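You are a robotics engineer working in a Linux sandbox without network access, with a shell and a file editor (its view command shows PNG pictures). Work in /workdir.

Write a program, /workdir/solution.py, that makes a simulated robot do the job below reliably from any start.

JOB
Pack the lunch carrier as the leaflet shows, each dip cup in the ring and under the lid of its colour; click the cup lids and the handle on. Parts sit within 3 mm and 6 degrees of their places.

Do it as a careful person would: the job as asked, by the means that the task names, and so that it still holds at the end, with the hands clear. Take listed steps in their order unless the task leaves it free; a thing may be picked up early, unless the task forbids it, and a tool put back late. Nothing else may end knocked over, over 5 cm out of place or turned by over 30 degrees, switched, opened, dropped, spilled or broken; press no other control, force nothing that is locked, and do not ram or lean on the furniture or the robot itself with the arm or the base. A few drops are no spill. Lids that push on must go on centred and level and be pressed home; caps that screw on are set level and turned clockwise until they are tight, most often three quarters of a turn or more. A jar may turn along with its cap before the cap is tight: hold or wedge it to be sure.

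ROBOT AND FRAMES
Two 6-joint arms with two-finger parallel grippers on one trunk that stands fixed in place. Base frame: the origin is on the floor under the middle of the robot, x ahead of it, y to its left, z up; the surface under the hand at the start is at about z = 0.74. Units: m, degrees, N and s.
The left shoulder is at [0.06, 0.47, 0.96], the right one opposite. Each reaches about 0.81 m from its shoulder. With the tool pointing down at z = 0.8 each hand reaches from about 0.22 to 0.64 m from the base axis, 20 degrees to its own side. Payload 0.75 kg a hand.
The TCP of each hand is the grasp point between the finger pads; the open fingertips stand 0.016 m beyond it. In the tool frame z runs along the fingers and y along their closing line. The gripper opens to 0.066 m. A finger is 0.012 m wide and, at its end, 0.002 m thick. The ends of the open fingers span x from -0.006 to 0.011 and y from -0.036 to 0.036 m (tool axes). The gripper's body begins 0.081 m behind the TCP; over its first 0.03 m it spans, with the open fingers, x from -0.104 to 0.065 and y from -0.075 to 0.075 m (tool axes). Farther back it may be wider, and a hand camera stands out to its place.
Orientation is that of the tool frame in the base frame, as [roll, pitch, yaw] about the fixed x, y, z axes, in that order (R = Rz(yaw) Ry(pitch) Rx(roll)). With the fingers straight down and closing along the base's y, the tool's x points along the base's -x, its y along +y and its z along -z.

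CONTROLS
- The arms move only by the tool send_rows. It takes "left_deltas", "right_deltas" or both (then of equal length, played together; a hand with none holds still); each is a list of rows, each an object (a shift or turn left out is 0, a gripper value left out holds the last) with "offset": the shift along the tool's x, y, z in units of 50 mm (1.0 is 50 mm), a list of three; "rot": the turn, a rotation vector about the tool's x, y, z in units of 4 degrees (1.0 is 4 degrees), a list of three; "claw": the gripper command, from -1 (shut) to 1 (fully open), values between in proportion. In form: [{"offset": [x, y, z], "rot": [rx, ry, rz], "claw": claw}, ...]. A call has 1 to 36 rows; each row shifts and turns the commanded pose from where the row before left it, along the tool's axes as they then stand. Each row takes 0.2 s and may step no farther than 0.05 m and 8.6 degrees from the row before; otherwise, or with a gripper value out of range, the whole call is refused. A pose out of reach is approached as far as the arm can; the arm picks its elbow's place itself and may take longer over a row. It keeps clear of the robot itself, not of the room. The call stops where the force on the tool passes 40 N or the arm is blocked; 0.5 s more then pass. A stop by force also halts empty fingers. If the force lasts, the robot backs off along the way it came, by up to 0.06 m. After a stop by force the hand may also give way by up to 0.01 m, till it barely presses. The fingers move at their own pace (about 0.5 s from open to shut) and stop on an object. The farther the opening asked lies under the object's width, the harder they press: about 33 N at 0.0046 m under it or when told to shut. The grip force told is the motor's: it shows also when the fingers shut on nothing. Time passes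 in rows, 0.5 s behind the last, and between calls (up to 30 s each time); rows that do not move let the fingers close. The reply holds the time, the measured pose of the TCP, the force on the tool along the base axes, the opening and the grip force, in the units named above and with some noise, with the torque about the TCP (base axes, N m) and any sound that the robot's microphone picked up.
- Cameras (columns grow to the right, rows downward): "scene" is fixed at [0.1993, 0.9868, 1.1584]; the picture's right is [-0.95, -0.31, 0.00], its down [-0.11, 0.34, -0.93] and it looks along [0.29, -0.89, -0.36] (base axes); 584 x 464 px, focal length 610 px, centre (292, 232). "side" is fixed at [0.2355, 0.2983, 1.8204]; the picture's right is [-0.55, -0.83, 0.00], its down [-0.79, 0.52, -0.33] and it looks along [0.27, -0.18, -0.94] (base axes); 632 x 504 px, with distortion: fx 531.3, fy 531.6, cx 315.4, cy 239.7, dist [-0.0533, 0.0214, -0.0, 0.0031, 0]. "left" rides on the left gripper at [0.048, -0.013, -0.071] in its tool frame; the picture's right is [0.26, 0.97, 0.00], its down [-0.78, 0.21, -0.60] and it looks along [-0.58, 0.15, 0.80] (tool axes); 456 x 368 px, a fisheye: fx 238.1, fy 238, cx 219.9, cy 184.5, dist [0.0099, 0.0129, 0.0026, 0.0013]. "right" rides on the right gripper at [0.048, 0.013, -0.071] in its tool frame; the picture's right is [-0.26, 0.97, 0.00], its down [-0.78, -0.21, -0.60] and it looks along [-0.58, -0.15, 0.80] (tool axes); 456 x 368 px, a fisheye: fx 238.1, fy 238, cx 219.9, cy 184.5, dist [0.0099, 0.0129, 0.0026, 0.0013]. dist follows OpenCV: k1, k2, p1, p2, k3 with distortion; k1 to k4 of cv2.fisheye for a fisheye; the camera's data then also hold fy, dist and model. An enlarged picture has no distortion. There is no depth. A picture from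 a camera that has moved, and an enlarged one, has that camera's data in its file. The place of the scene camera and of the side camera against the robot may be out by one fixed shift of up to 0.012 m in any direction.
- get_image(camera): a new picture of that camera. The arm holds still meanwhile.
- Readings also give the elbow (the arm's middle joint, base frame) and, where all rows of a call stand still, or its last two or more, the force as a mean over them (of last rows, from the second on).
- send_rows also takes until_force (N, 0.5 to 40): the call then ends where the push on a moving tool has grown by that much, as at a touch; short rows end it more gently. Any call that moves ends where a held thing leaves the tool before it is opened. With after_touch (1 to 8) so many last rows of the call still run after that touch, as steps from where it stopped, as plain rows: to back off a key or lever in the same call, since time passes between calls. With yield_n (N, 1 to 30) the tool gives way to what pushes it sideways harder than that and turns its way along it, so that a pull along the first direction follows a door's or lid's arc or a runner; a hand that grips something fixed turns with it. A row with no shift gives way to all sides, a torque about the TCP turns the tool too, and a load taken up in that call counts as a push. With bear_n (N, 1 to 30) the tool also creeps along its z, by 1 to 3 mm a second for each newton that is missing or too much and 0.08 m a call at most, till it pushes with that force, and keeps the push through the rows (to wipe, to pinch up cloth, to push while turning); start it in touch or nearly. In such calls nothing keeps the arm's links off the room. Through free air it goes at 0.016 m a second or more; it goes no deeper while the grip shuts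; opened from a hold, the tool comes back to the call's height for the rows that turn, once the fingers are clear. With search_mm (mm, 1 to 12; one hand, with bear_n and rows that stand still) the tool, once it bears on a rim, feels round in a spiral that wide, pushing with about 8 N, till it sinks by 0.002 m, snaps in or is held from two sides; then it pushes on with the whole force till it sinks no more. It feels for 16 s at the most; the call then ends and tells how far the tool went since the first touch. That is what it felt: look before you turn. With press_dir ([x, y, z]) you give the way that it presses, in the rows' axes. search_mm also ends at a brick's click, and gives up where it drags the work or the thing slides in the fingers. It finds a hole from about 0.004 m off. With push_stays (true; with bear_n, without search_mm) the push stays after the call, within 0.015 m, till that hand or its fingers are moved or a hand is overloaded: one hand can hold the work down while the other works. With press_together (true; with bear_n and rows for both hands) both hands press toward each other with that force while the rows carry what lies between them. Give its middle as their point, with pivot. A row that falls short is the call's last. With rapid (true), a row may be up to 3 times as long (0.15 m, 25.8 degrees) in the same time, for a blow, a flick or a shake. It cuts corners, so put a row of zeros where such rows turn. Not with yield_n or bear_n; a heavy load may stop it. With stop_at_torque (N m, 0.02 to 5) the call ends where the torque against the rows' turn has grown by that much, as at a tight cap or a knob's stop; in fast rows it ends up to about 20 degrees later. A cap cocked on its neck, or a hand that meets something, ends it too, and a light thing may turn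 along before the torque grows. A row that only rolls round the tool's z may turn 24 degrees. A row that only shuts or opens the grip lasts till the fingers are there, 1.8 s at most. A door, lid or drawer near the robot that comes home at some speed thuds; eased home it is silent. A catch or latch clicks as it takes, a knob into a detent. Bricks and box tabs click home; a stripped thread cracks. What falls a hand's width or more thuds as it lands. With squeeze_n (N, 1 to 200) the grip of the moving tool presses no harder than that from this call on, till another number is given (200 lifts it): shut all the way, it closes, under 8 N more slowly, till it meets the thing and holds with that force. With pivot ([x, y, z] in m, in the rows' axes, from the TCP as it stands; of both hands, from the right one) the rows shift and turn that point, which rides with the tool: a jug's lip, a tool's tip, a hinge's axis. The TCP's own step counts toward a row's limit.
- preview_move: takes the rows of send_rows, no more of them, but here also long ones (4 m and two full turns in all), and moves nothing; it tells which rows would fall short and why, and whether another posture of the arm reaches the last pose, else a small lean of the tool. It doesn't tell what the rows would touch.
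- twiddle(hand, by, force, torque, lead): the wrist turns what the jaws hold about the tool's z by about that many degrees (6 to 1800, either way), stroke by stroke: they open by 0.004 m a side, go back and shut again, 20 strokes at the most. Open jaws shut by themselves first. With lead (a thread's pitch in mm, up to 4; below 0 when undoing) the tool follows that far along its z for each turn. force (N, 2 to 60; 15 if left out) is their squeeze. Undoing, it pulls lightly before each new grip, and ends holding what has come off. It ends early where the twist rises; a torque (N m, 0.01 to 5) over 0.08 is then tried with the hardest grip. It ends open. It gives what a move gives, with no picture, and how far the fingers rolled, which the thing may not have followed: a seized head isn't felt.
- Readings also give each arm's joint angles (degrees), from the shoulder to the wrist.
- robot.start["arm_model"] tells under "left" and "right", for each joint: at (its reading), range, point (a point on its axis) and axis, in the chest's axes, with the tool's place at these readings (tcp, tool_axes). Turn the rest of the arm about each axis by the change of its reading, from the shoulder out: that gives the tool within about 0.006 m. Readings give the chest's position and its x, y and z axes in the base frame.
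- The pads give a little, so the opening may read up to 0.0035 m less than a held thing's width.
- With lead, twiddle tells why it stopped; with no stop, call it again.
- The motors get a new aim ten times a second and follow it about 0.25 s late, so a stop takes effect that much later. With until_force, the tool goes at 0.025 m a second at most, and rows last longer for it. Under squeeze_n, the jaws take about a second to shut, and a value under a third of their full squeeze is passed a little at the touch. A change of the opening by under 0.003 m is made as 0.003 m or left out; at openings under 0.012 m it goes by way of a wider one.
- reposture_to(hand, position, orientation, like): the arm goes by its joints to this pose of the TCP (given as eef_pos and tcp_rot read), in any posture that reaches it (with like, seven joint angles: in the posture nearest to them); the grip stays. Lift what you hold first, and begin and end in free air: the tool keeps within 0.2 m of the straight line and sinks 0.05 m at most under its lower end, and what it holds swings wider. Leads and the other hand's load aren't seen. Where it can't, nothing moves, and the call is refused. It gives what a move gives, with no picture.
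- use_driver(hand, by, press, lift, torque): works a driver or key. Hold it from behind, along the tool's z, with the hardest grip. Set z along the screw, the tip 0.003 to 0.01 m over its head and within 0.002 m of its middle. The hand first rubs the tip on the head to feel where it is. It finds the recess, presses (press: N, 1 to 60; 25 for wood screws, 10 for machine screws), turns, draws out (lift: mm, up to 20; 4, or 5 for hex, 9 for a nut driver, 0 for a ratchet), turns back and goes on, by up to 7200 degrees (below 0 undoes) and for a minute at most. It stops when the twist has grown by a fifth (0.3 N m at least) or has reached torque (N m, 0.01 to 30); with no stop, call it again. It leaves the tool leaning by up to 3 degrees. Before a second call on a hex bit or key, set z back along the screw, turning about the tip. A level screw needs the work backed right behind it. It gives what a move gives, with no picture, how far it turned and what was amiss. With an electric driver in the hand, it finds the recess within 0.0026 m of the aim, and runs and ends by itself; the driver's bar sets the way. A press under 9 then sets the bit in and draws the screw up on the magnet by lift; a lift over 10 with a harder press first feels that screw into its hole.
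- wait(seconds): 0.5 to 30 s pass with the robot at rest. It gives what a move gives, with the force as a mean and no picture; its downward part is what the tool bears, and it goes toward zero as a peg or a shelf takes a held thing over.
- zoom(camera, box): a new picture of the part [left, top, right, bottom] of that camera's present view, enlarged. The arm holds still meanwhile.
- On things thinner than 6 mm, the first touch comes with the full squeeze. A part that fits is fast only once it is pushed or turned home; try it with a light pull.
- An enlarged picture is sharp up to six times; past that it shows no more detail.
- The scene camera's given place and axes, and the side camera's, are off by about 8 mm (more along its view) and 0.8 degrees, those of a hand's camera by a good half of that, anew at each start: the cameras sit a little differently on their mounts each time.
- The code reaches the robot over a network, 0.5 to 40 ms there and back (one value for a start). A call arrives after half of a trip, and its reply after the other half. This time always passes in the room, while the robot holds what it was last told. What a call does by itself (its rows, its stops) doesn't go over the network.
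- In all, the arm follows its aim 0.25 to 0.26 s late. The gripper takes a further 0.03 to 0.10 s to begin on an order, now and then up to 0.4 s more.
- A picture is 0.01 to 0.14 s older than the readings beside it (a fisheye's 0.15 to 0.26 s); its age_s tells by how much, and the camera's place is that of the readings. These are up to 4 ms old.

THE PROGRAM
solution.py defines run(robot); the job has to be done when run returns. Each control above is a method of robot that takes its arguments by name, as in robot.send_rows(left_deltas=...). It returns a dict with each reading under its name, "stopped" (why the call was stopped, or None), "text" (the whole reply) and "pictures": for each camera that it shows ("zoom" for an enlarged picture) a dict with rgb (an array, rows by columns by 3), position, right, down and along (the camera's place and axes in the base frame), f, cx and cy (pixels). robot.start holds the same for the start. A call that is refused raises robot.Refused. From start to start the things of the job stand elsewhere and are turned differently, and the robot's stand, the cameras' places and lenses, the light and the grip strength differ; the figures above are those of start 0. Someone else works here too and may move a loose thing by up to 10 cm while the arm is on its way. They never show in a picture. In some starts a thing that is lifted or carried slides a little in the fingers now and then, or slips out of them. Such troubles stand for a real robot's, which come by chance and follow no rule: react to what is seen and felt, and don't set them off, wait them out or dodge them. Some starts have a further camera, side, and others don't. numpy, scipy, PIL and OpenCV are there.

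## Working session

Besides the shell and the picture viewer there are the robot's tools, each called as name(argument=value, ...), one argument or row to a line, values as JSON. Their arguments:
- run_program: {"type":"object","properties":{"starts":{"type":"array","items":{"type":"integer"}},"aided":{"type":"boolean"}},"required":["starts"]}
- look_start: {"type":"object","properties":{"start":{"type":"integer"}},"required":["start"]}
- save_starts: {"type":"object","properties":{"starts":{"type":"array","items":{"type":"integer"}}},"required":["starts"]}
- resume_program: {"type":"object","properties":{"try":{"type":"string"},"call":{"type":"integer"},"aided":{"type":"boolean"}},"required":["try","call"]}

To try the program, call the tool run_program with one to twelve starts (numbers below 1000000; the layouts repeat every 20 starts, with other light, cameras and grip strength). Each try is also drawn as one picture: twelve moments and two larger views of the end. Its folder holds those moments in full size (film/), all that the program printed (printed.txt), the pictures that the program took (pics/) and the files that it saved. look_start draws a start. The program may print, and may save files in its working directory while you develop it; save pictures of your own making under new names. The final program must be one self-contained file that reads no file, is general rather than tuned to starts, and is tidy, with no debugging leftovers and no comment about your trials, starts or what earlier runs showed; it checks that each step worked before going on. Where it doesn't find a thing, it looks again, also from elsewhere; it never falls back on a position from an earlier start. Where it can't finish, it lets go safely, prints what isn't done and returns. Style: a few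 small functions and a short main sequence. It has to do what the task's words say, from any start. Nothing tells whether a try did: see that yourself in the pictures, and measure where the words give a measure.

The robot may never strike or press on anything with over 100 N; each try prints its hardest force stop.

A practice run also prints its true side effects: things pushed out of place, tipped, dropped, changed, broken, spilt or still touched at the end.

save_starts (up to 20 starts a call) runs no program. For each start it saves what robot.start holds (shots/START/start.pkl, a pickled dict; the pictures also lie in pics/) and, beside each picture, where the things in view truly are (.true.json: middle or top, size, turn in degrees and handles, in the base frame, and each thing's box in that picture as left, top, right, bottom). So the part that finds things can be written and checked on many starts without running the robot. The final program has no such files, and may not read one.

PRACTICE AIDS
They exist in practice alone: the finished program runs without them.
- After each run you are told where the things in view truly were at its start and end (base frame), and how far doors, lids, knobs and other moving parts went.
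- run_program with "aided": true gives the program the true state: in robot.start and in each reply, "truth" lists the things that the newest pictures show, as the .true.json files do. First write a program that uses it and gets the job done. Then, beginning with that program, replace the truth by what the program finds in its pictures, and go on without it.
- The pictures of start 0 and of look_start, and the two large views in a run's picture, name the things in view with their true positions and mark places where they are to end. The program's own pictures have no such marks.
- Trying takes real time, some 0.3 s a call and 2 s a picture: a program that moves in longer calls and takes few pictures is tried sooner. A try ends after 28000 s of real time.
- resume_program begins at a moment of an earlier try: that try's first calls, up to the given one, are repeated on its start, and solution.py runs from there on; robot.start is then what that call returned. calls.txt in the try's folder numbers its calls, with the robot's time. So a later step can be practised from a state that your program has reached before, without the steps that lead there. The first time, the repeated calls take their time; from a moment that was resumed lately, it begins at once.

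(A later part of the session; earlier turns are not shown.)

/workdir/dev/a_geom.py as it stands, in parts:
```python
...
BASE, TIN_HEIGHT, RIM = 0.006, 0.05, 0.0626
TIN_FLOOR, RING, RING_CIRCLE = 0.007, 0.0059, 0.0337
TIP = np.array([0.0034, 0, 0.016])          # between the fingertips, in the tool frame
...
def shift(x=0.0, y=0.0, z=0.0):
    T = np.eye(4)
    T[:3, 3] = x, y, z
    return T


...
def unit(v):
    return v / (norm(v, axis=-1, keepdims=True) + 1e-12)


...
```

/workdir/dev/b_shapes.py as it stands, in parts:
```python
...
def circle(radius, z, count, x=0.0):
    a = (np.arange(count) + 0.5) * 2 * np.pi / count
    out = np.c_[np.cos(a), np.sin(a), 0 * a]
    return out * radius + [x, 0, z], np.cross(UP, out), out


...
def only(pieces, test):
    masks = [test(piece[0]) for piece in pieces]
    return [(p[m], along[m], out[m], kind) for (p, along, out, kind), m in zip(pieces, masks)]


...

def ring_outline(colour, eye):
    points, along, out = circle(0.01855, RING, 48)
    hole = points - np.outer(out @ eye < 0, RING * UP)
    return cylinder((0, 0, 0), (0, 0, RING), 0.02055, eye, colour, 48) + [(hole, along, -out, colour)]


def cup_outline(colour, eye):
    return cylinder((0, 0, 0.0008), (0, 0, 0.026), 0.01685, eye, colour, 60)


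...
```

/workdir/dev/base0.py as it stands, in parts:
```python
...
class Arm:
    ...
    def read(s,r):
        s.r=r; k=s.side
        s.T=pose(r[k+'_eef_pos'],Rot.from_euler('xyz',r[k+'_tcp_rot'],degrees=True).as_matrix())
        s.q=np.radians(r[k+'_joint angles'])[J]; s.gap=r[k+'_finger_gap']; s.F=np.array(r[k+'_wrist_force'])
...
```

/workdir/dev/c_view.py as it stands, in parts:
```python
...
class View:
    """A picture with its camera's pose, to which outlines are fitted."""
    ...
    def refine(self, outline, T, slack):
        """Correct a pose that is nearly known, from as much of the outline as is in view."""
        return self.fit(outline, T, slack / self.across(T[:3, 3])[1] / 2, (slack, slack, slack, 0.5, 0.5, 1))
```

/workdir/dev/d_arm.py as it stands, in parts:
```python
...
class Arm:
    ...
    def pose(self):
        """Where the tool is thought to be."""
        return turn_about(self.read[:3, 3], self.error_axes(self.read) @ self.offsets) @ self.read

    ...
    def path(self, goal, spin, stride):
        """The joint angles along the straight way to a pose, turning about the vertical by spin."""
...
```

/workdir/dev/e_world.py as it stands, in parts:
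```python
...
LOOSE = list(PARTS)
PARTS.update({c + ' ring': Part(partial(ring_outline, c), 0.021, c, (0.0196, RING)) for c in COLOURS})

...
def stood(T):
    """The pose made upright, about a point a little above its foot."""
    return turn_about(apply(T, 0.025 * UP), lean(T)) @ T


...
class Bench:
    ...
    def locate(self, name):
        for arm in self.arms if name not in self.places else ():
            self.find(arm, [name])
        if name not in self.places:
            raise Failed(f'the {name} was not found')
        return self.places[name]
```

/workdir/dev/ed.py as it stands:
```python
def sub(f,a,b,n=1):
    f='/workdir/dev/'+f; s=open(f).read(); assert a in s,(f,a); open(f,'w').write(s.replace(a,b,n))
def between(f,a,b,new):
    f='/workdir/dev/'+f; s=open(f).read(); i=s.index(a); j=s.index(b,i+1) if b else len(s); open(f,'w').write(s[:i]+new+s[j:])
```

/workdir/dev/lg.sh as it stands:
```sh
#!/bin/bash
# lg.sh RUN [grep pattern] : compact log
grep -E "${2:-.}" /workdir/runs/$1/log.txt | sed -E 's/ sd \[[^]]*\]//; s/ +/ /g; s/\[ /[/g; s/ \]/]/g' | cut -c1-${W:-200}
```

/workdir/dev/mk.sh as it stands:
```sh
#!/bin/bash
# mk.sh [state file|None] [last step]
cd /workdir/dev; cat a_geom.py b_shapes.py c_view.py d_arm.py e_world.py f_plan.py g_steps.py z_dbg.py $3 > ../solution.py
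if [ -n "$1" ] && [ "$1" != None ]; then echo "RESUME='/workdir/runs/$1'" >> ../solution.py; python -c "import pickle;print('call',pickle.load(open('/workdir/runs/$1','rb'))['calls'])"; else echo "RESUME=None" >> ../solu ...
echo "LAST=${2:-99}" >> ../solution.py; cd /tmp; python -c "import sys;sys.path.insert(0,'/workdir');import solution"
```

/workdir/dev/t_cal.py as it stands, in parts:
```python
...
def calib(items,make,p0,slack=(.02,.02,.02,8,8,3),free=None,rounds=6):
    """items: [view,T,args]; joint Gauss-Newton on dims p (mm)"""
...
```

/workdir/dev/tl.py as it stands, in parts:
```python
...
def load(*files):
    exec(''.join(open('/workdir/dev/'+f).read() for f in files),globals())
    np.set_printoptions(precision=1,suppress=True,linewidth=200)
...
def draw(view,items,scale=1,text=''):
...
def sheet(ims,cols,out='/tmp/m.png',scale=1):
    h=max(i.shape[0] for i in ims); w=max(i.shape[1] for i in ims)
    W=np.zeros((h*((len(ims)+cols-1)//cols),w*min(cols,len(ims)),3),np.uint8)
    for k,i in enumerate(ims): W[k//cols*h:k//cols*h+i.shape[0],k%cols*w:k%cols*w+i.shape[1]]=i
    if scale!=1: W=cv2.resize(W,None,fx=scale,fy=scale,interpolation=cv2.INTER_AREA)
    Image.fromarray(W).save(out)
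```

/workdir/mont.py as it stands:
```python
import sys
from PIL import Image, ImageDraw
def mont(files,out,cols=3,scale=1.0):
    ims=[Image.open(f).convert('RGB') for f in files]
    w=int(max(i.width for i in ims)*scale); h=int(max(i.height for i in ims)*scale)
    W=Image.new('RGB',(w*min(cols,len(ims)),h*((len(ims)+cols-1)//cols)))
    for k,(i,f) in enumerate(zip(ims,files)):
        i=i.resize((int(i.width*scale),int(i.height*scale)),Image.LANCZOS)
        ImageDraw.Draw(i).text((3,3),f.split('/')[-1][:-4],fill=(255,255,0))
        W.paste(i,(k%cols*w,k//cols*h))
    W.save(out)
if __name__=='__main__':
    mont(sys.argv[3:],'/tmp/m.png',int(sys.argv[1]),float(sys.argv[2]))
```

View /tmp/m.png

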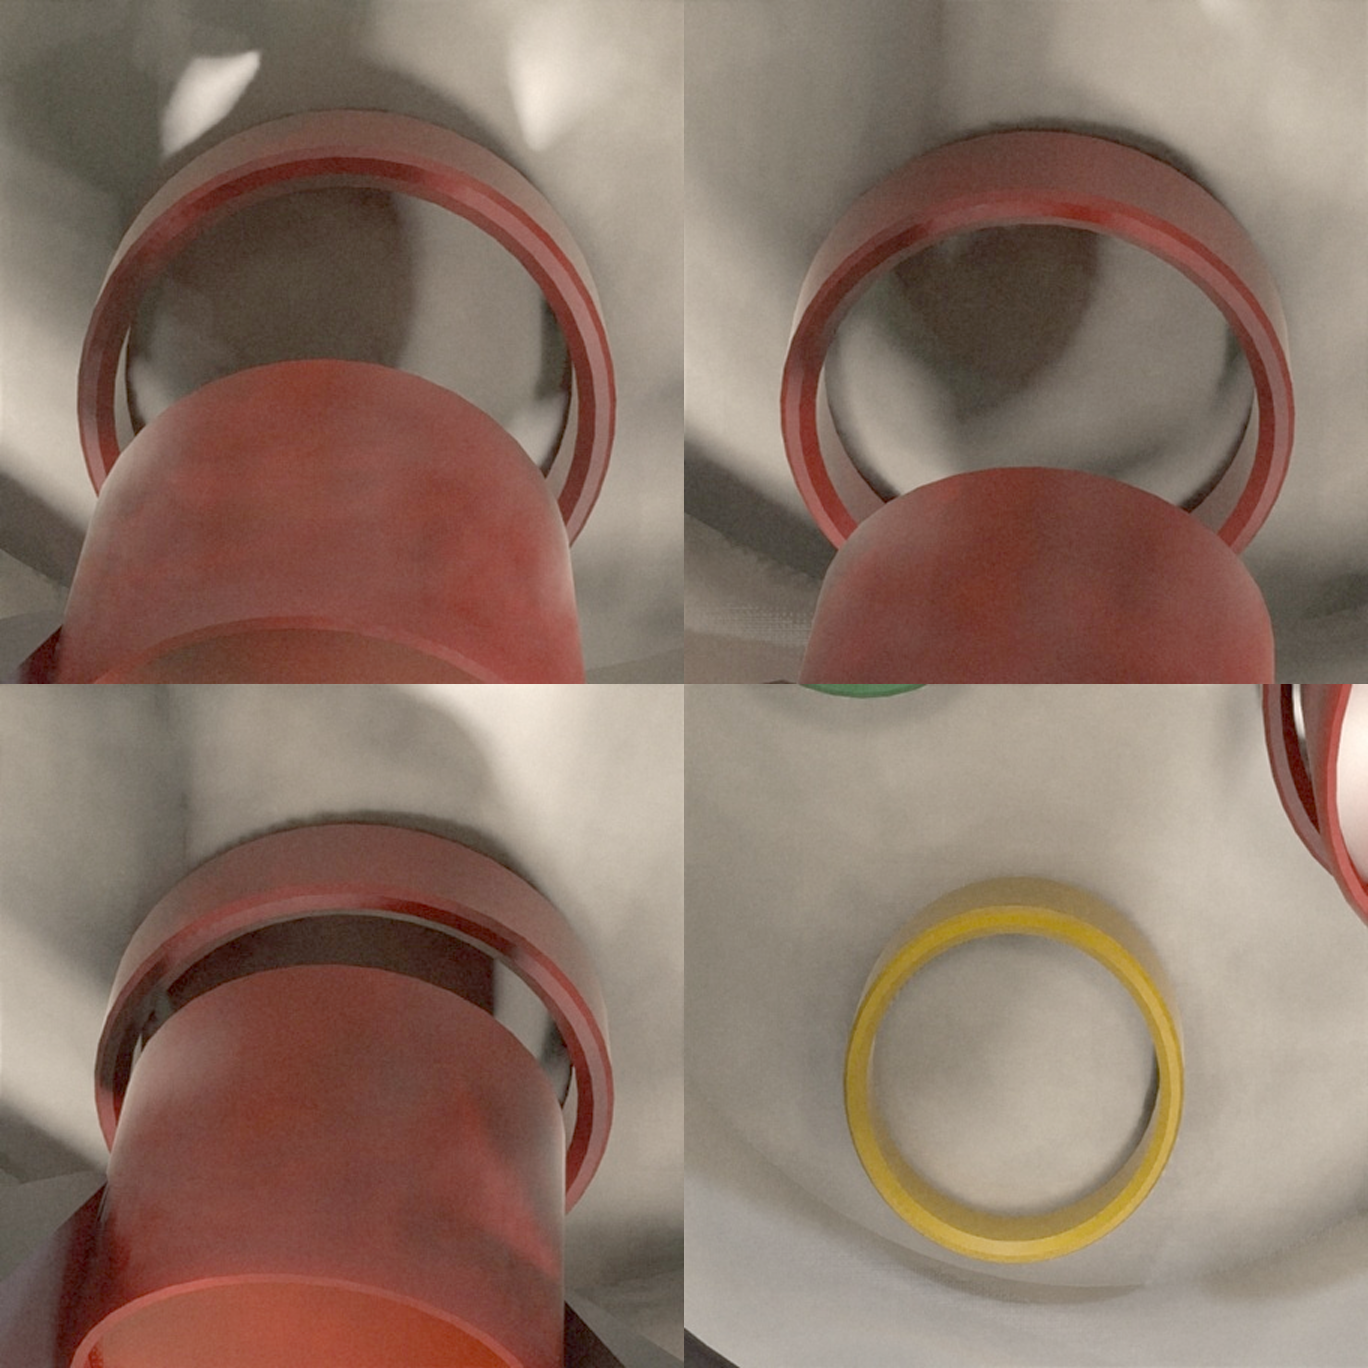

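```bash
cd /workdir/dev; cat > /tmp/r2.py <<'E'
exec(open('/workdir/dev/t_cal.py').read())
def mk(f):
    p=dict(f['pic']); p['rgb']=cv2.imdecode(f['jpg'],1); v=View(p,f['pose']); v.free=np.unpackbits(f['free'])[:v.free.size].reshape(v.free.shape); return v
F=pickle.load(open('/workdir/runs/017_start0/fits.pkl','rb'))+pickle.load(open('/workdir/runs/011_start0/fits.pkl','rb'))
R=[f for f in F if 'ring' in f['name']]
def make(p,c):
    def o(eye):
        pts,al,out=circle(p[2],p[3],48)
        return [(*circle(p[0],p[1],48),c),(pts,al,-out,c)]+only([(*circle(p[4],p[5],48),c)],lambda q:unit(q[:,:2])@eye[:2]>0.5*norm(eye[:2])+.02)
    return o
items=[]
for f in R:
    v=mk(f); T=f['T'].copy(); e=v.pose[:3,3]; d=T[:3,3]-e; T[:3,3]=e+d*(0.8443-e[2])/d[2]
    items.append([v,stood(T),(f['name'].split()[0],)])
p=calib(items,make,[20.55,5.4,18.3,4.8,20.55,0],slack=(.02,.02,.00005,.3,.3,1),free=[0,1,2,3,4],rounds=8)
res=[]
for (v,T,a),f in zip(items,R):
    o=make(p*1e-3,*a); T2,q,c=v.refine(o,T,0.002); T3,q3,_=v.locate(o,[shift(.002,-.002,.003)@T],0.012,1); T4,q4,_=v.refine(partial(ring_outline,*a),T,.002)
    print(f['n'],f['who'],a,'new',(T2-T)[:3,3]*1e3,round(q,2),'loc',(T3-T)[:3,3]*1e3,round(q3,2),'old',(T4-T)[:3,3]*1e3,round(q4,2))
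sheet([draw(v,[(make(p*1e-3,*a),T,(0,255,255))]) for v,T,a in items[3::4][:9]],3)
E
OMP_NUM_THREADS=1 python /tmp/r2.py
```

```text
[20.49  7.7  17.88  6.78 19.29  0.  ] +- [0.02 0.08 0.01 0.08 0.06] Q [0.78 0.71 0.84 0.78 0.77 0.72 0.78 0.71 0.83 0.79 0.79 0.73 0.74 0.7  0.73 0.7  0.57 0.53 0.76 0.76 0.75 0.76 0.75 0.72 0.69 0.73 0.74 0.51 0.7  0.7  0.59 0.56 0.6  0.54]
82 find_rings ('red',) new [-0.07  0.03  0.28] 0.79 loc [0.04 0.03 0.11] 0.79 old [ 1.12 -0.36  1.27] 0.71
83 find_rings ('yellow',) new [-0.01  0.   -0.07] 0.71 loc [-0.07  0.05  0.06] 0.71 old [ 0.9  -1.2  -0.04] 0.65
84 find_rings ('green',) new [-0.04  0.05  0.47] 0.84 loc [-0.06  0.06  0.56] 0.84 old [ 0.47 -0.4  -0.09] 0.74
88 see_past ('red',) new [ 0.07  0.05 -0.27] 0.79 loc [ 0.14  0.11 -0.42] 0.8 old [0.77 0.63 0.11] 0.59
90 see_past ('red',) new [ 0.01  0.01 -0.04] 0.78 loc [ 0.03  0.03 -0.04] 0.78 old [-0.12 -0.12  1.1 ] 0.61
92 see_past ('red',) new [-0.02 -0.01 -0.02] 0.72 loc [-0.03  0.01 -0.04] 0.73 old [-0.01  0.07  1.38] 0.64
2 find_rings ('red',) new [-0.19  0.08  0.69] 0.8 loc [-0.13  0.1   0.67] 0.8 old [ 0.97 -0.3   1.63] 0.72
3 find_rings ('yellow',) new [-0.08  0.11  0.42] 0.72 loc [-0.08  0.09  0.47] 0.71 old [ 0.9  -1.17 -0.14] 0.69
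4 find_rings ('green',) new [-0.08  0.08  0.84] 0.84 loc [-0.09  0.1   0.97] 0.84 old [ 0.42 -0.35  0.24] 0.76
8 see_past ('red',) new [ 0.11  0.09 -0.32] 0.79 loc [ 0.19  0.15 -0.48] 0.79 old [ 0.96  0.62 -2.41] 0.65
9 see_past ('red',) new [ 0.11  0.09 -0.32] 0.79 loc [ 0.19  0.15 -0.48] 0.79 old [ 0.98  0.61 -2.42] 0.65
11 see_past ('red',) new [ 0.14  0.11 -0.35] 0.73 loc [ 0.22  0.17 -0.4 ] 0.74 old [0.06 0.04 0.91] 0.62
13 see_past ('red',) new [-0.13 -0.1   0.3 ] 0.74 loc [-0.1  -0.07  0.31] 0.75 old [ 0.66  0.61 -1.74] 0.65
15 see_past ('red',) new [-0.13 -0.08  0.14] 0.71 loc [-0.26 -0.2   0.21] 0.73 old [-0.1  -0.13  1.78] 0.64
17 see_past ('red',) new [-0.    0.01 -0.  ] 0.73 loc [-0.02  0.01  0.06] 0.74 old [-0.11 -0.08  1.59] 0.63
19 see_past ('red',) new [ 0.    0.   -0.02] 0.7 loc [ 0.02  0.02 -0.02] 0.7 old [-0.14 -0.05  1.57] 0.64
21 see_past ('red',) new [ 0.02  0.   -0.03] 0.55 loc [ 0.04  0.06 -0.09] 0.57 old [0.23 0.43 1.25] 0.61
23 see_past ('red',) new [ 0.11  0.21 -0.35] 0.55 loc [ 0.23  0.43 -0.64] 0.56 old [0.24 0.34 1.29] 0.6
27 see_past ('yellow',) new [ 0.02 -0.12 -0.37] 0.76 loc [ 0.02 -0.11 -0.37] 0.77 old [-0.1   0.13  1.07] 0.66
28 see_past ('yellow',) new [ 0.02 -0.11 -0.36] 0.76 loc [ 0.02 -0.11 -0.39] 0.77 old [-0.1   0.14  1.07] 0.66
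30 see_past ('yellow',) new [ 0.03 -0.29 -0.5 ] 0.75 loc [ 0.04 -0.41 -0.58] 0.75 old [-0.   -0.09  0.93] 0.75
32 see_past ('yellow',) new [ 0.02 -0.18 -0.32] 0.77 loc [ 0.04 -0.29 -0.38] 0.77 old [0.01 0.08 1.23] 0.73
34 see_past ('yellow',) new [ 0.01 -0.01 -0.16] 0.76 loc [ 0.02 -0.02 -0.18] 0.76 old [-0.01  0.25  1.01] 0.74
36 see_past ('yellow',) new [-0.01  0.01 -0.1 ] 0.72 loc [-0.03  0.11 -0.09] 0.73 old [-0.03  0.15  1.48] 0.72
38 see_past ('yellow',) new [ 0.   -0.03 -0.08] 0.7 loc [ 0.   -0.1  -0.13] 0.7 old [ 0.16 -0.22  0.98] 0.71
40 see_past ('yellow',) new [ 0.07 -0.24 -0.42] 0.72 loc [ 0.04 -0.19 -0.38] 0.72 old [ 0.17 -0.29  0.79] 0.74
42 see_past ('yellow',) new [ 0.   -0.21 -0.45] 0.73 loc [-0.   -0.11 -0.48] 0.73 old [ 0.14 -0.09  0.95] 0.71
44 see_past ('yellow',) new [ 0.01 -0.72 -1.19] 0.55 loc [ 0.02 -0.88 -1.51] 0.55 old [-0.06 -1.02  0.28] 0.58
48 see_past ('green',) new [ 0.79 -0.26  1.76] 0.75 loc [ 1.11 -0.38  2.27] 0.76 old [-0.35  0.07  1.7 ] 0.56
49 see_past ('green',) new [ 0.79 -0.26  1.76] 0.75 loc [ 1.12 -0.38  2.28] 0.76 old [-0.36  0.07  1.69] 0.56
51 see_past ('green',) new [ 1.06 -0.43  2.27] 0.73 loc [ 1.21 -0.48  2.55] 0.73 old [ 0.68 -0.1   2.98] 0.63
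53 see_past ('green',) new [ 1.32 -0.92  2.  ] 0.67 loc [ 1.67 -1.08  2.3 ] 0.7 old [ 1.15 -0.84  3.29] 0.64
55 see_past ('green',) new [ 1.21 -0.64  2.07] 0.66 loc [ 1.44 -0.74  2.28] 0.68 old [-0.45  0.01  0.52] 0.53
57 see_past ('green',) new [ 0.98 -0.19  1.58] 0.59 loc [ 1.25 -0.25  2.05] 0.65 old [-0.68  0.2   0.72] 0.57
```

View /tmp/m.png

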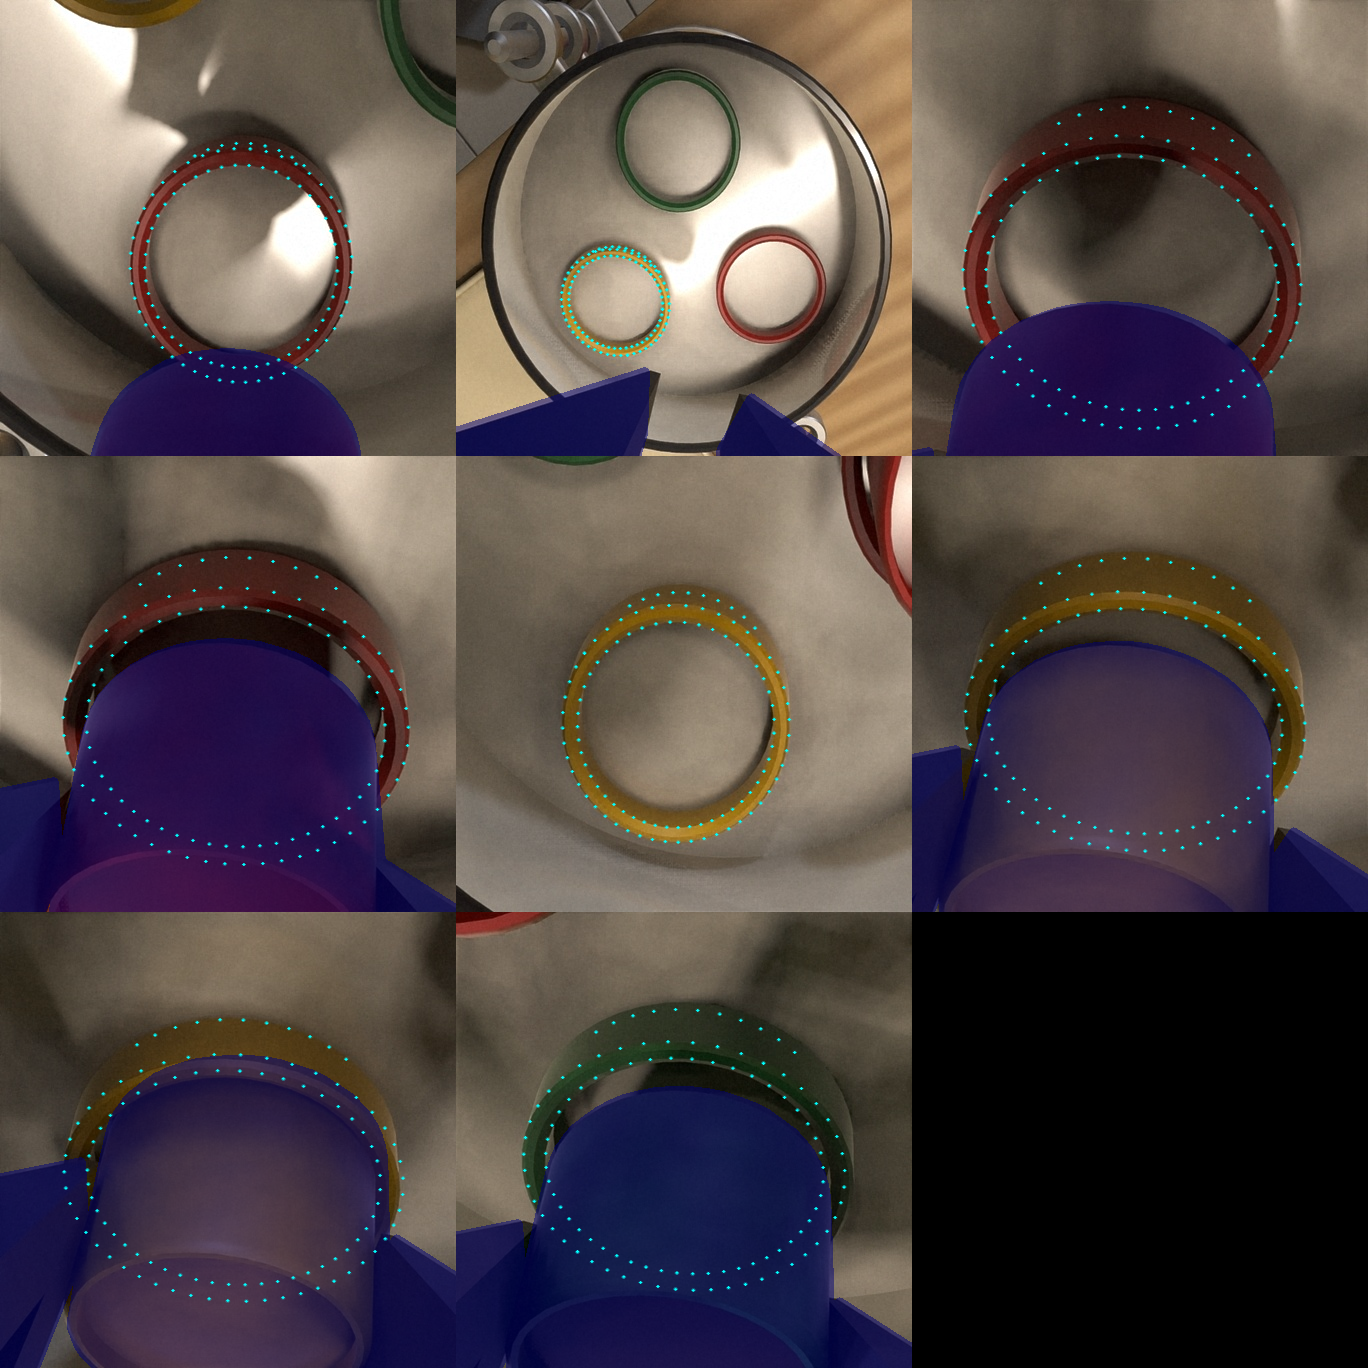

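```bash
cd /workdir/dev; cat > /tmp/r3.py <<'E'
src=open('/tmp/r2.py').read(); exec(src[:src.index('p=calib')])
def make2(p,c):
    def o(eye):
        pts,al,out=circle(p[2],p[3],48)
        return [(*circle(p[0],p[1],48),c),(pts,al,-out,c)]
    return o
import copy
for mk_,p0,free in (make,[20.55,7.5,17.9,6.8,20.5,0],[0,1,2,3,4]),(make2,[20.55,7.5,17.9,6.8],[0,2,3]):
    it=[list(i) for i in items]
    p=calib(it,mk_,p0,slack=(.02,.02,.00005,.3,.3,1),free=free,rounds=6)
    rows=[]
    for (v,T,a),f in zip(it,R):
        o=mk_(p*1e-3,*a); T3,q3,_=v.locate(o,[shift(.002,-.002,.003)@T],0.012,1); rows.append([*(T3[:3,3]*1e3),q3,f['n']])
    print(np.array(rows)[[0,1,2,3,4,5,9,11,12,14,16,17,18,20,22,24,26,27,28,30,31,32,33]])
print([ (f['n'],f['T'][:3,3]*1e3) for f in F if f['who']=='confirm' and 'cup' in f['name']])
E
OMP_NUM_THREADS=1 python /tmp/r3.py
```

```text
[20.58  7.35 17.96  6.37 20.59  0.  ] +- [0.01 0.06 0.01 0.07 0.04] Q [0.79 0.7  0.84 0.85 0.81 0.74 0.77 0.7  0.84 0.85 0.85 0.81 0.82 0.81 0.81 0.8  0.62 0.62 0.82 0.82 0.81 0.83 0.83 0.83 0.8  0.82 0.83 0.53 0.75 0.75 0.66 0.68 0.64 0.57]
[[426.02 116.36 844.45   0.79  82.  ]
 [397.23  64.55 843.63   0.71  83.  ]
 [366.87 115.31 844.18   0.84  84.  ]
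 [424.76 116.96 843.79   0.85  88.  ]
 [425.17 117.15 844.15   0.81  90.  ]
 [424.82 116.58 844.22   0.75  92.  ]
 [419.44 115.01 843.64   0.85   8.  ]
 [420.29 114.98 843.87   0.81  11.  ]
 [420.05 114.76 844.65   0.83  13.  ]
 [420.03 114.44 844.4    0.81  17.  ]
 [420.03 114.53 844.72   0.64  21.  ]
 [420.49 114.38 844.7    0.63  23.  ]
 [393.05  59.43 843.7    0.83  27.  ]
 [392.95  58.77 843.61   0.84  30.  ]
 [392.92  59.49 844.09   0.83  34.  ]
 [393.09  59.02 844.24   0.8   38.  ]
 [393.17  59.   843.83   0.84  42.  ]
 [394.09  58.07 843.82   0.52  44.  ]
 [361.33 108.34 846.58   0.81  48.  ]
 [361.41 108.36 846.76   0.78  51.  ]
 [361.26 108.37 846.76   0.76  53.  ]
 [361.34 108.38 847.02   0.78  55.  ]
 [361.95 107.52 847.35   0.65  57.  ]]
[20.54  7.5  17.91  6.63] +- [0.01 0.01 0.02] Q [0.81 0.76 0.84 0.86 0.82 0.74 0.8  0.75 0.84 0.86 0.86 0.8  0.82 0.81 0.8  0.79 0.48 0.46 0.82 0.82 0.82 0.84 0.84 0.84 0.79 0.83 0.82 0.34 0.77 0.77 0.65 0.65 0.61 0.38]
[[425.86 116.41 844.73   0.82  82.  ]
 [397.05  64.78 844.09   0.76  83.  ]
 [366.82 115.36 844.49   0.84  84.  ]
 [424.67 116.89 843.9    0.86  88.  ]
 [425.13 117.12 844.2    0.82  90.  ]
 [424.76 116.54 844.37   0.75  92.  ]
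 [419.34 114.92 843.71   0.86   8.  ]
 [420.16 114.88 843.87   0.8   11.  ]
 [419.97 114.69 844.65   0.82  13.  ]
 [419.92 114.37 844.39   0.81  17.  ]
 [419.22 113.82 839.     0.38  21.  ]
 [419.6  113.46 839.19   0.41  23.  ]
 [393.03  59.62 843.85   0.82  27.  ]
 [392.87  59.16 843.68   0.84  30.  ]
 [392.89  59.63 844.12   0.84  34.  ]
 [393.05  59.39 844.2    0.8   38.  ]
 [393.13  59.27 843.7    0.84  42.  ]
 [394.14  57.86 835.9    0.49  44.  ]
 [361.4  108.32 846.59   0.83  48.  ]
 [361.64 108.3  846.78   0.79  51.  ]
 [361.61 108.28 846.66   0.76  53.  ]
 [361.64 108.29 846.92   0.76  55.  ]
 [363.69 106.52 842.78   0.36  57.  ]]
[(93, array([427.25, 117.93, 844.3 ]))]
```

```bash
cd /workdir/dev; cat > /tmp/e.py <<'E'
import sys; sys.path.insert(0,'/workdir/dev')
from ed import *
between('b_shapes.py','def ring_outline','def cup_outline','''def ring_outline(colour, eye):
    points, along, out = circle(0.01796, 0.0064, 48)
    foot = only([(*circle(0.0206, 0, 48), colour)], lambda p: p @ eye > 0.0103 * norm(eye[:2]) + 0.0004)
    return [(*circle(0.0206, RING, 48), colour), (points, along, -out, colour)] + foot


''')
sub('a_geom.py','0.007, 0.0059, 0.0337','0.007, 0.0074, 0.0337')
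sub('e_world.py','(0.0196, RING)','(0.0193, RING)')
E
python /tmp/e.py
./mk.sh 017_start0/state5.pkl
```

```text
call 270
```

resume_program(
  try="017_start0",
  call=270,
  aided=true,
)

```text
start 0: the program ran to its end; ended at 554 s after 158 calls; force stops 0; side effects: baon cup lid0 is still touched; picture: runs/018_start0/film.png
truly, at the start (base frame, m): carrier frame middle [0.491, 0.145, 0.824], turned -113.0 degrees; blue rice tin middle [0.45, 0.48, 0.769], turned -90.0 degrees; red adobo tin middle [0.61, 0.48, 0.769], turned -90.0 degrees; yellow dip tin middle [0.433, -0.064, 0.769], turned 90.0 degrees; red dip cup middle [0.631, 0.297, 0.757], turned 140.0 degrees; yellow dip cup middle [0.386, 0.337, 0.757], turned 89.0 degrees; green dip cup middle [0.558, 0.357, 0.757], turned 140.0 degrees; carrier lid middle [0.595, -0.09, 0.759], turned 1.0 degrees; red cup lid middle [0.453, 0.353, 0.749], turned 71.0 degrees; yellow cup lid middle [0.6, -0.322, 0.745], turned 6.0 degrees; green cup lid middle [0.673, -0.237, 0.749], turned -16.0 degrees; carrier handle middle [0.475, -0.24, 0.775], turned 0.0 degrees; carrier lid tray middle [0.53, -0.14, 0.748], turned -90.0 degrees; rice and adobo tray middle [0.53, 0.43, 0.746], turned -90.0 degrees
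truly, at the end (base frame, m): carrier frame middle [0.395, 0.094, 0.824], turned 1.0 degrees; blue rice tin middle [0.396, 0.093, 0.772], turned -179.0 degrees; red adobo tin middle [0.396, 0.094, 0.817], turned -179.0 degrees; yellow dip tin middle [0.396, 0.093, 0.862], turned -179.0 degrees; red dip cup middle [0.425, 0.11, 0.858], turned -99.0 degrees; yellow dip cup middle [0.397, 0.058, 0.858], turned -13.0 degrees; green dip cup middle [0.366, 0.109, 0.858], turned -54.0 degrees; carrier lid middle [0.595, -0.089, 0.759], turned 1.0 degrees; red cup lid middle [0.412, 0.1, 0.88], turned 117.0 degrees; yellow cup lid middle [0.511, 0.388, 0.749], turned 5.0 degrees; green cup lid middle [0.531, 0.551, 0.749], turned -15.0 degrees; carrier handle middle [0.475, -0.24, 0.775], turned 0.0 degrees; carrier lid tray middle [0.53, -0.139, 0.748], turned -90.0 degrees; rice and adobo tray middle [0.532, 0.43, 0.746], turned -90.0 degrees; lunch carrier leaflet middle [0.823, 0.131, 0.873], turned -91.0 degrees
step 8 Lost('the place for the red cap is not seen')
```

```bash
cd /workdir/dev; ./lg.sh 018_start0 'STEP|plan|MISS|ERROR|SOUND|HEARD|STOP|confirm' ; ./lg.sh 018_start0 | sed -n '/STEP 8/,$p' | head -60
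```

```text
[270 0s] STEP 5 seat_cup ('red cup',) cpu 1
[274 392s] plan red cup 0.1s left start [632.7 302. 741.1] yaw -90.0 lean [-0. -0.] axis [0.21, 0.0, -0.98] goal [425.2 116.5 844.4] yaw 30.9 lean [0. 0.] clear 18 6
[295 421s] MISS red cup h 30 [0.2 0.2 -0.7] [-0.2 -0.1 0.1]
[298 423s] MISS red cup h 12 [0.4 0.5 0.2] [-0.3 -0. 0.1]
[302 428s] fit#13 confirm<seat_cup red cup q 0.83 [426.1 117.4 844.5] yaw 30.9 lean [-0.9 0.2] moved [0.3 0.7 -0.3] | true [425. 111. 858.] yaw -99.0 tilt 0 foot [0.845, 0.872]
[302 428s] STEP 6 seat_cup ('yellow cup',) cpu 3
[302 428s] plan yellow cup 0.1s left start [385.1 341.4 745.2] yaw 15.0 lean [-0. 0.] axis [0.41, 0.0, -0.91] goal [396.8 65.5 844.4] yaw -89.1 lean [0. 0.] clear 14 10
[325 456s] MISS yellow cup h 30 [-0.1 1.6 -1.3] [-0.2 0.2 -0.3]
[337 462s] MISS yellow cup h 12 [0.2 0.2 -0.7] [-0.1 0. -0.1]
[341 467s] fit#30 confirm<seat_cup yellow cup q 0.81 [399.4 59.1 843.3] yaw -89.0 lean [0.2 0.7] moved [0.5 -1.7 -1.5] | true [397. 58. 858.] yaw -13.0 tilt 0 foot [0.845, 0.872]
[341 467s] STEP 7 seat_cup ('green cup',) cpu 5
[341 467s] plan green cup 0.1s left start [558.6 362.1 742.1] yaw -15.0 lean [-0. 0.] axis [0.21, 0.0, -0.98] goal [366.9 115.5 844.4] yaw 150.9 lean [0. 0.] clear 29 6
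[366 502s] MISS green cup h 30 [1.1 0.9 -0.4] [-0.3 -0.3 -0.]
[384 509s] MISS green cup h 12 [-1.2 2.1 1.2] [-0. 0.1 -0.2]
[388 514s] fit#51 confirm<seat_cup green cup q 0.78 [365.7 112.6 845.2] yaw 150.9 lean [0.1 1.3] moved [-0.3 0.3 -1.2] | true [366. 109. 858.] yaw -54.0 tilt 0 foot [0.845, 0.872]
[388 514s] STEP 8 cap_cup ('red cap',) cpu 7
[388 514s] plan red cap 0.1s left start [454.2 358.9 740.] yaw -15.0 lean [-0. 0.] axis [0.21, 0.0, -0.98] goal [425.2 116.5 865.4] yaw 30.9 lean [0. 0.] clear 22 7
[410 546s] MISS red cap h 30 [-0.8 -1.1 -1.9] [0.4 -0.2 0.2]
[428 554s] ERROR Traceback (most recent call last):
 g,m=_st(arm,eye,goal,height,*a); log(f' MISS {arm.load} h {height*1e3:.0f}',m[:3,3]*1e3,angles(m)); return g,m
[388 514s] STEP 8 cap_cup ('red cap',) cpu 7
[388 514s] plan red cap 0.1s left start [454.2 358.9 740.] yaw -15.0 lean [-0. 0.] axis [0.21, 0.0, -0.98] goal [425.2 116.5 865.4] yaw 30.9 lean [0. 0.] clear 22 7
[389 516s] grip l (0.066,) gap 66.0 force 0.0
[390 518s] move l hover_over to [376.1 110.2 1020.] miss [-0.9 1.1 0.2] 0.1deg q [-7. 109. 163.] F [-14.8 16.1 -8.2] gap 66.0
[392 526s] move l hover_over to [443.5 361.8 1020.] miss [-1. 0.8 4.1] 0.5deg q [-1. 72. 1.] F [10.6 -3.1 1.1] gap 66.0
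[393 528s] move l hover_over to [443.5 361.8 827.2] miss [1.4 -2.1 -1.] 0.3deg q [-1. 37. 1.] F [2.3 0.6 4.8] gap 66.0
[394 528s] fit#52 examine<pick_up red cap q 0.73 [455.4 356.2 740.8] yaw -15.0 lean [-0.2 0.6] moved [-0.3 -0.9 -0.] | true [454. 354. 749.] yaw 71.0 tilt 0 foot [0.744, 0.755]
[395 530s] move l pick_up to [445.1 358.8 808.1] miss [0.4 -0.6 -0.2] 0.3deg q [-1. 34. 1.] F [4.6 -0.1 5.4] gap 66.0
[396 531s] grip l (0.055,) gap 54.2 force 0.1
[397 531s] fit#53 pick_up<fetch red cap q 0.77 [454.7 357.3 742.] yaw -15.0 lean [-0.1 0.1] moved [-0.5 1.2 1.2] | true [454. 354. 749.] yaw 71.0 tilt 0 foot [0.744, 0.755]
[398 532s] move l pick_up to [448.6 358.9 789.7] miss [-1.2 -1.4 -1.] 0.3deg q [-1. 31. 1.] F [-9.4 1.7 3.1] gap 54.2
[399 533s] move l pick_up to [448.6 358.9 789.7] miss [0.6 -0.4 0.4] 0.2deg q [-1. 30. 1.] F [4.1 -2.7 -6.4] gap 54.2
[400 534s] move l pick_up to [454.6 357.3 760.4] miss [-1.6 0.4 0.] 0.1deg q [-1. 26. 1.] F [-9.2 2. 5.7] gap 54.2
[401 536s] grip l (0,) gap 38.7 force 19.1
[402 538s] move l pick_up to [454.4 357.6 800.3] miss [-0.6 0.4 -0.3] 0.1deg q [-0. 33. 1.] F [0.3 -1.2 -6.4] gap 38.7
[403 540s] move l centre_on to [453.8 358. 1020.] miss [-0.4 5.7 2.] 0.5deg q [-0. 72. 1.] F [-0.3 0. -7.1] gap 38.7
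[404 542s] move l centre_on to [424.9 116.5 1020.] miss [-1.4 0.2 -2.8] 1.4deg q [12. 94. -78.] F [-12.6 15.4 -7.8] gap 38.7
[405 544s] move l centre_on to [424.9 116.5 953.7] miss [-0.8 -0.1 -0.2] 0.8deg q [12. 83. -80.] F [2.5 -3.5 5.2] gap 38.7
[406 544s] fit#54 track<centre_on red cap q 0.76 [425.2 117.8 935.3] yaw 31.3 lean [-1. 0.1] moved [0.4 0.5 -0.5] | true [424. 112. 941.] yaw 117.0 tilt 0 foot [0.936, 0.947]
[407 544s] fit#55 see_past<centre_on red cup q 0.84 [426. 116.3 864.5] yaw 30.9 lean [-0.5 -0.2] moved [1. -1.1 -1.1] | true [425. 110. 858.] yaw -99.0 tilt 0 foot [0.845, 0.872]
[408 546s] move l steer to [424.6 115. 912.6] miss [0.7 -0.8 -0.8] 0.4deg q [12. 77. -81.] F [3.1 -3.5 4.5] gap 38.7
[409 546s] fit#56 track<steer red cap q 0.70 [426.3 115.6 893.9] yaw 31.1 lean [-0.8 -0.1] moved [-0.4 -0.1 0.2] | true [425. 110. 900.] yaw 117.0 tilt 0 foot [0.894, 0.905]
[410 546s] fit#57 see_past<steer red cup q 0.80 [426.4 116.9 865.8] yaw 30.9 lean [-0.4 -0.1] moved [0.4 0.5 1.3] | true [425. 110. 858.] yaw -99.0 tilt 0 foot [0.845, 0.872]
[410 546s] MISS red cap h 30 [-0.8 -1.1 -1.9] [0.4 -0.2 0.2]
[411 547s] move l steer to [425. 115.5 895.9] miss [0.8 -0.1 -1.5] 0.3deg q [12. 73. -81.] F [2.8 -4. 5.3] gap 38.7
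[412 547s] fit#58 track<steer red cap q 0.71 [426.6 116.6 876.7] yaw 31.2 lean [-0.3 0.1] moved [-0.6 -0.1 0.5] | true [426. 111. 882.] yaw 117.0 tilt 0 foot [0.877, 0.888]
[413 547s] fit#59 see_past<steer red cup q 0.58 [424.5 113.9 865.6] yaw 30.9 lean [-0.4 -0.1] moved [-1.9 -3. -0.2] | true [425. 110. 858.] yaw -99.0 tilt 0 foot [0.845, 0.872]
[414 548s] move l steer to [423.2 112.7 895.3] miss [0.7 0.3 -2.6] 0.3deg q [12. 74. -82.] F [-10.9 14.1 -1.9] gap 38.7
[415 548s] fit#60 track<steer red cap q 0.69 [424.8 114.5 875.2] yaw 30.9 lean [-0.6 -0.] moved [-0.4 0.2 0.2] | true [424. 108. 881.] yaw 117.0 tilt 0 foot [0.875, 0.886]
[416 548s] fit#61 see_past<steer red cup q 0.63 [420.5 111.6 865.4] yaw 30.9 lean [-0.4 -0.2] moved [-4. -2.2 -0.2] | true [425. 110. 858.] yaw -99.0 tilt 0 foot [0.845, 0.872]
[417 550s] move l steer to [419.2 110.4 895.2] miss [0.5 0.3 -2.6] 0.5deg q [11. 74. -82.] F [9.9 -9.4 -4.1] gap 38.7
[418 550s] fit#62 track<steer red cap q 0.69 [420.4 112.3 874.9] yaw 30.9 lean [-0.7 -0.5] moved [-0.5 0.3 0.1] | true [419. 106. 881.] yaw 117.0 tilt 1 foot [0.875, 0.886]
[419 550s] fit#63 see_past<steer red cup q 0.75 [416.7 108.6 865.4] yaw 30.9 lean [-0.4 -0.1] moved [-3.8 -3.1 0.] | true [425. 110. 858.] yaw -99.0 tilt 0 foot [0.845, 0.872]
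[420 551s] move l steer to [415.4 107.3 895.3] miss [0.1 -0.4 -2.3] 0.5deg q [12. 74. -83.] F [10.3 -12.6 -1.8] gap 38.7
[421 551s] fit#64 track<steer red cap q 0.71 [416.2 108.6 875.2] yaw 30.8 lean [-0.8 -0.1] moved [-0.6 0.3 0.1] | true [415. 102. 881.] yaw 117.0 tilt 0 foot [0.875, 0.887]
[422 551s] fit#65 see_past<steer red cup q 0.48 [415.2 107.7 863.8] yaw 30.9 lean [-0.5 -0.1] moved [-1.4 -0.9 -1.7] | true [425. 110. 858.] yaw -99.0 tilt 0 foot [0.845, 0.872]
[423 552s] move l steer to [414. 106.4 893.6] miss [0.5 -0.3 -1.2] 0.4deg q [12. 73. -83.] F [13.1 -14.1 -0.3] gap 38.7
[424 552s] fit#66 track<steer red cap q 0.74 [415.1 107.3 874.5] yaw 31.3 lean [-0.4 -0.] moved [-0.7 -0. -0.1] | true [414. 101. 880.] yaw 117.0 tilt 1 foot [0.875, 0.886]
[425 552s] fit#67 see_past<steer red cup q 0.46 [412.9 105.5 861.9] yaw 30.9 lean [-0.5 -0.] moved [-2.4 -2.1 -1.9] | true [425. 110. 858.] yaw -99.0 tilt 0 foot [0.845, 0.872]
[426 554s] move l steer to [411.6 104.3 891.7] miss [0.5 1.1 0.] 0.3deg q [12. 74. -83.] F [-1.2 1.5 -1.2] gap 38.7
[427 554s] fit#68 track<steer red cap q 0.76 [412.8 106.7 873.7] yaw 31.0 lean [-0.7 -0.] moved [-0.5 -0. -0.2] | true [412. 100. 880.] yaw 117.0 tilt 0 foot [0.874, 0.885]
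[428 554s] fit#69 see_past<steer red cup q 0.39 [412.3 105.5 861.7] yaw 30.9 lean [-0.5 -0.] moved [-0.6 -0. -0.2] | true [425. 110. 858.] yaw -99.0 tilt 0 foot [0.845, 0.872]
[428 554s] ERROR Traceback (most recent call last):
 File "solution.py", line 1184, in run
 step()
 ~~~~^^
 File "solution.py", line 1069, in cap_cup
 arm, goal = centre_on(bench, name, partial(cup_top_outline, PARTS[name].colour), CAP_SEAT)
 ~~~~~~~~~^^^^^^^^^^^^^^^^^^^^^^^^^^^^^^^^^^^^^^^^^^^^^^^^^^^^^^^^^^^^^^^^^^^^^
 File "solution.py", line 1056, in centre_on
 goal = steer(arm, arm, goal, 0.012, 0.0007, outline)[0]
 ~~~~~^^^^^^^^^^^^^^^^^^^^^^^^^^^^^^^^^^^^^^^^
 File "solution.py", line 1169, in steer
 g,m=_st(arm,eye,goal,height,*a); log(f' MISS {arm.load} h {height*1e3:.0f}',m[:3,3]*1e3,angles(m)); return g,m
 ~~~^^^^^^^^^^^^^^^^^^^^^^^^
 File "solution.py", line 944, in steer
 goal = see_past(arm, eye, below, [goal], 0.002, 0.5)[0]
 ~~~~~~~~^^^^^^^^^^^^^^^^^^^^^^^^^^^^^^^^^^^^^
 File "solution.py", line 931, in see_past
 raise Lost(f'the place for the {arm.load} is not seen')
```

```bash
cd /workdir/runs/018_start0; python /workdir/mont.py 3 1 f0055.jpg f0056.jpg f0057.jpg f0058.jpg f0059.jpg f0061.jpg; cd ../../dev; ./lg.sh 018_start0 | sed -n '/STEP 7/,/STEP 8/p' | grep -E 'steer|MISS' | head -40 | cut -c1-150
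```

```text
[361 501s] move l steer to [365.2 113.5 905.] miss [0.6 -0.9 0.7] 0.2deg q [-6. 89. 164.] F [3.2 -3.8 4.5] gap 32.9
[362 501s] fit#35 track<steer green cup q 0.79 [365.9 109.7 875.3] yaw 150.9 lean [0.2 0.1] moved [-0.2 -1.6 -0.4] | true [365. 107. 887.] yaw -54.0 t
[363 501s] fit#36 see_past<steer green ring q 0.85 [365.6 111.9 845.8] yaw 150.9 lean [0. -0.2] moved [0.2 -0.4 0.8] 
[364 502s] move l steer to [365.6 113. 906.1] miss [-0.9 1.3 -0.2] 0.5deg q [-6. 89. 164.] F [9.2 -10.6 -1.7] gap 32.9
[365 502s] fit#37 track<steer green cup q 0.79 [364.6 111.7 875.4] yaw 150.9 lean [-0.4 -0.4] moved [-0.1 -1.7 -0.2] | true [364. 109. 887.] yaw -54.0
[366 502s] fit#38 see_past<steer green ring q 0.85 [365.9 112. 845.8] yaw 150.9 lean [0. -0.2] moved [0.3 0.1 0.] 
[366 502s] MISS green cup h 30 [1.1 0.9 -0.4] [-0.3 -0.3 -0.]
[367 503s] move l steer to [365.9 113.1 888.2] miss [0.7 -0.4 -0.8] 0.2deg q [-6. 86. 165.] F [2.2 -2.2 4.4] gap 32.9
[368 503s] fit#39 track<steer green cup q 0.73 [366.4 110.1 856.8] yaw 150.8 lean [-0. -0.1] moved [-0.2 -1.4 -0.2] | true [366. 108. 868.] yaw -54.0 
[369 503s] fit#40 see_past<steer green ring q 0.83 [365.8 111.9 846.4] yaw 150.9 lean [-0. -0.3] moved [-0.1 -0.1 0.5] 
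[370 504s] move l steer to [365.8 113. 888.7] miss [-0.5 0.4 -2.] 0.3deg q [-6. 86. 165.] F [6. -6.6 -3.6] gap 32.9
[371 504s] fit#41 track<steer green cup q 0.77 [365.3 110.5 856.4] yaw 150.7 lean [-0.3 -0.5] moved [0.1 -1.9 0.] | true [365. 108. 868.] yaw -54.0 ti
[372 504s] fit#42 see_past<steer green ring q 0.85 [365.9 111.7 846.3] yaw 150.9 lean [-0. -0.4] moved [0.1 -0.1 -0.] 
[373 505s] move l steer to [365.9 113. 888.6] miss [0.6 -1.1 -1.8] 0.2deg q [-7. 85. 165.] F [13.1 -14.9 -0.9] gap 32.9
[374 505s] fit#43 track<steer green cup q 0.71 [366.3 109.4 856.5] yaw 150.9 lean [0. -0.2] moved [-0.3 -1.3 0.] | true [366. 107. 868.] yaw -54.0 til
[375 505s] fit#44 see_past<steer green ring q 0.78 [365.8 111.9 846.4] yaw 150.9 lean [-0.1 -0.4] moved [-0.1 0.2 0.1] 
[376 507s] move l steer to [365.9 113.1 888.7] miss [-0. -0.2 -0.8] 0.1deg q [-6. 86. 165.] F [10.4 -11.2 -3.4] gap 32.9
[377 507s] fit#45 track<steer green cup q 0.74 [365.9 110. 857.6] yaw 150.8 lean [-0.2 -0.4] moved [0.1 -1.8 -0.] | true [365. 108. 869.] yaw -54.0 ti
[378 507s] fit#46 see_past<steer green ring q 0.84 [365.8 111.8 846.3] yaw 150.9 lean [-0.1 -0.5] moved [-0.1 -0.2 -0.1] 
[379 508s] move l steer to [365.8 113. 888.6] miss [-0. 0.1 -0.4] 0.3deg q [-7. 86. 165.] F [7.2 -8. -3.7] gap 32.9
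[380 508s] fit#47 track<steer green cup q 0.73 [365.8 110.2 857.9] yaw 150.8 lean [-0.4 -0.6] moved [0.1 -1.7 -0.] | true [365. 108. 869.] yaw -54.0 t
[381 508s] fit#48 see_past<steer green ring q 0.85 [365.7 111.8 846.4] yaw 150.9 lean [-0.1 -0.5] moved [-0. 0. 0.1] 
[382 509s] move l steer to [365.7 113.1 888.6] miss [0.3 -0.8 1.1] 0.2deg q [-7. 85. 165.] F [13.3 -14.1 -0.4] gap 32.9
[383 509s] fit#49 track<steer green cup q 0.72 [365.8 109.5 859.5] yaw 150.7 lean [-0.1 -0.4] moved [-0.2 -1.5 0.1] | true [365. 107. 871.] yaw -54.0 
[384 509s] fit#50 see_past<steer green ring q 0.85 [365.9 111.9 846.3] yaw 150.9 lean [-0.1 -0.6] moved [0.1 0.1 -0.1] 
[384 509s] MISS green cup h 12 [-1.2 2.1 1.2] [-0. 0.1 -0.2]
```

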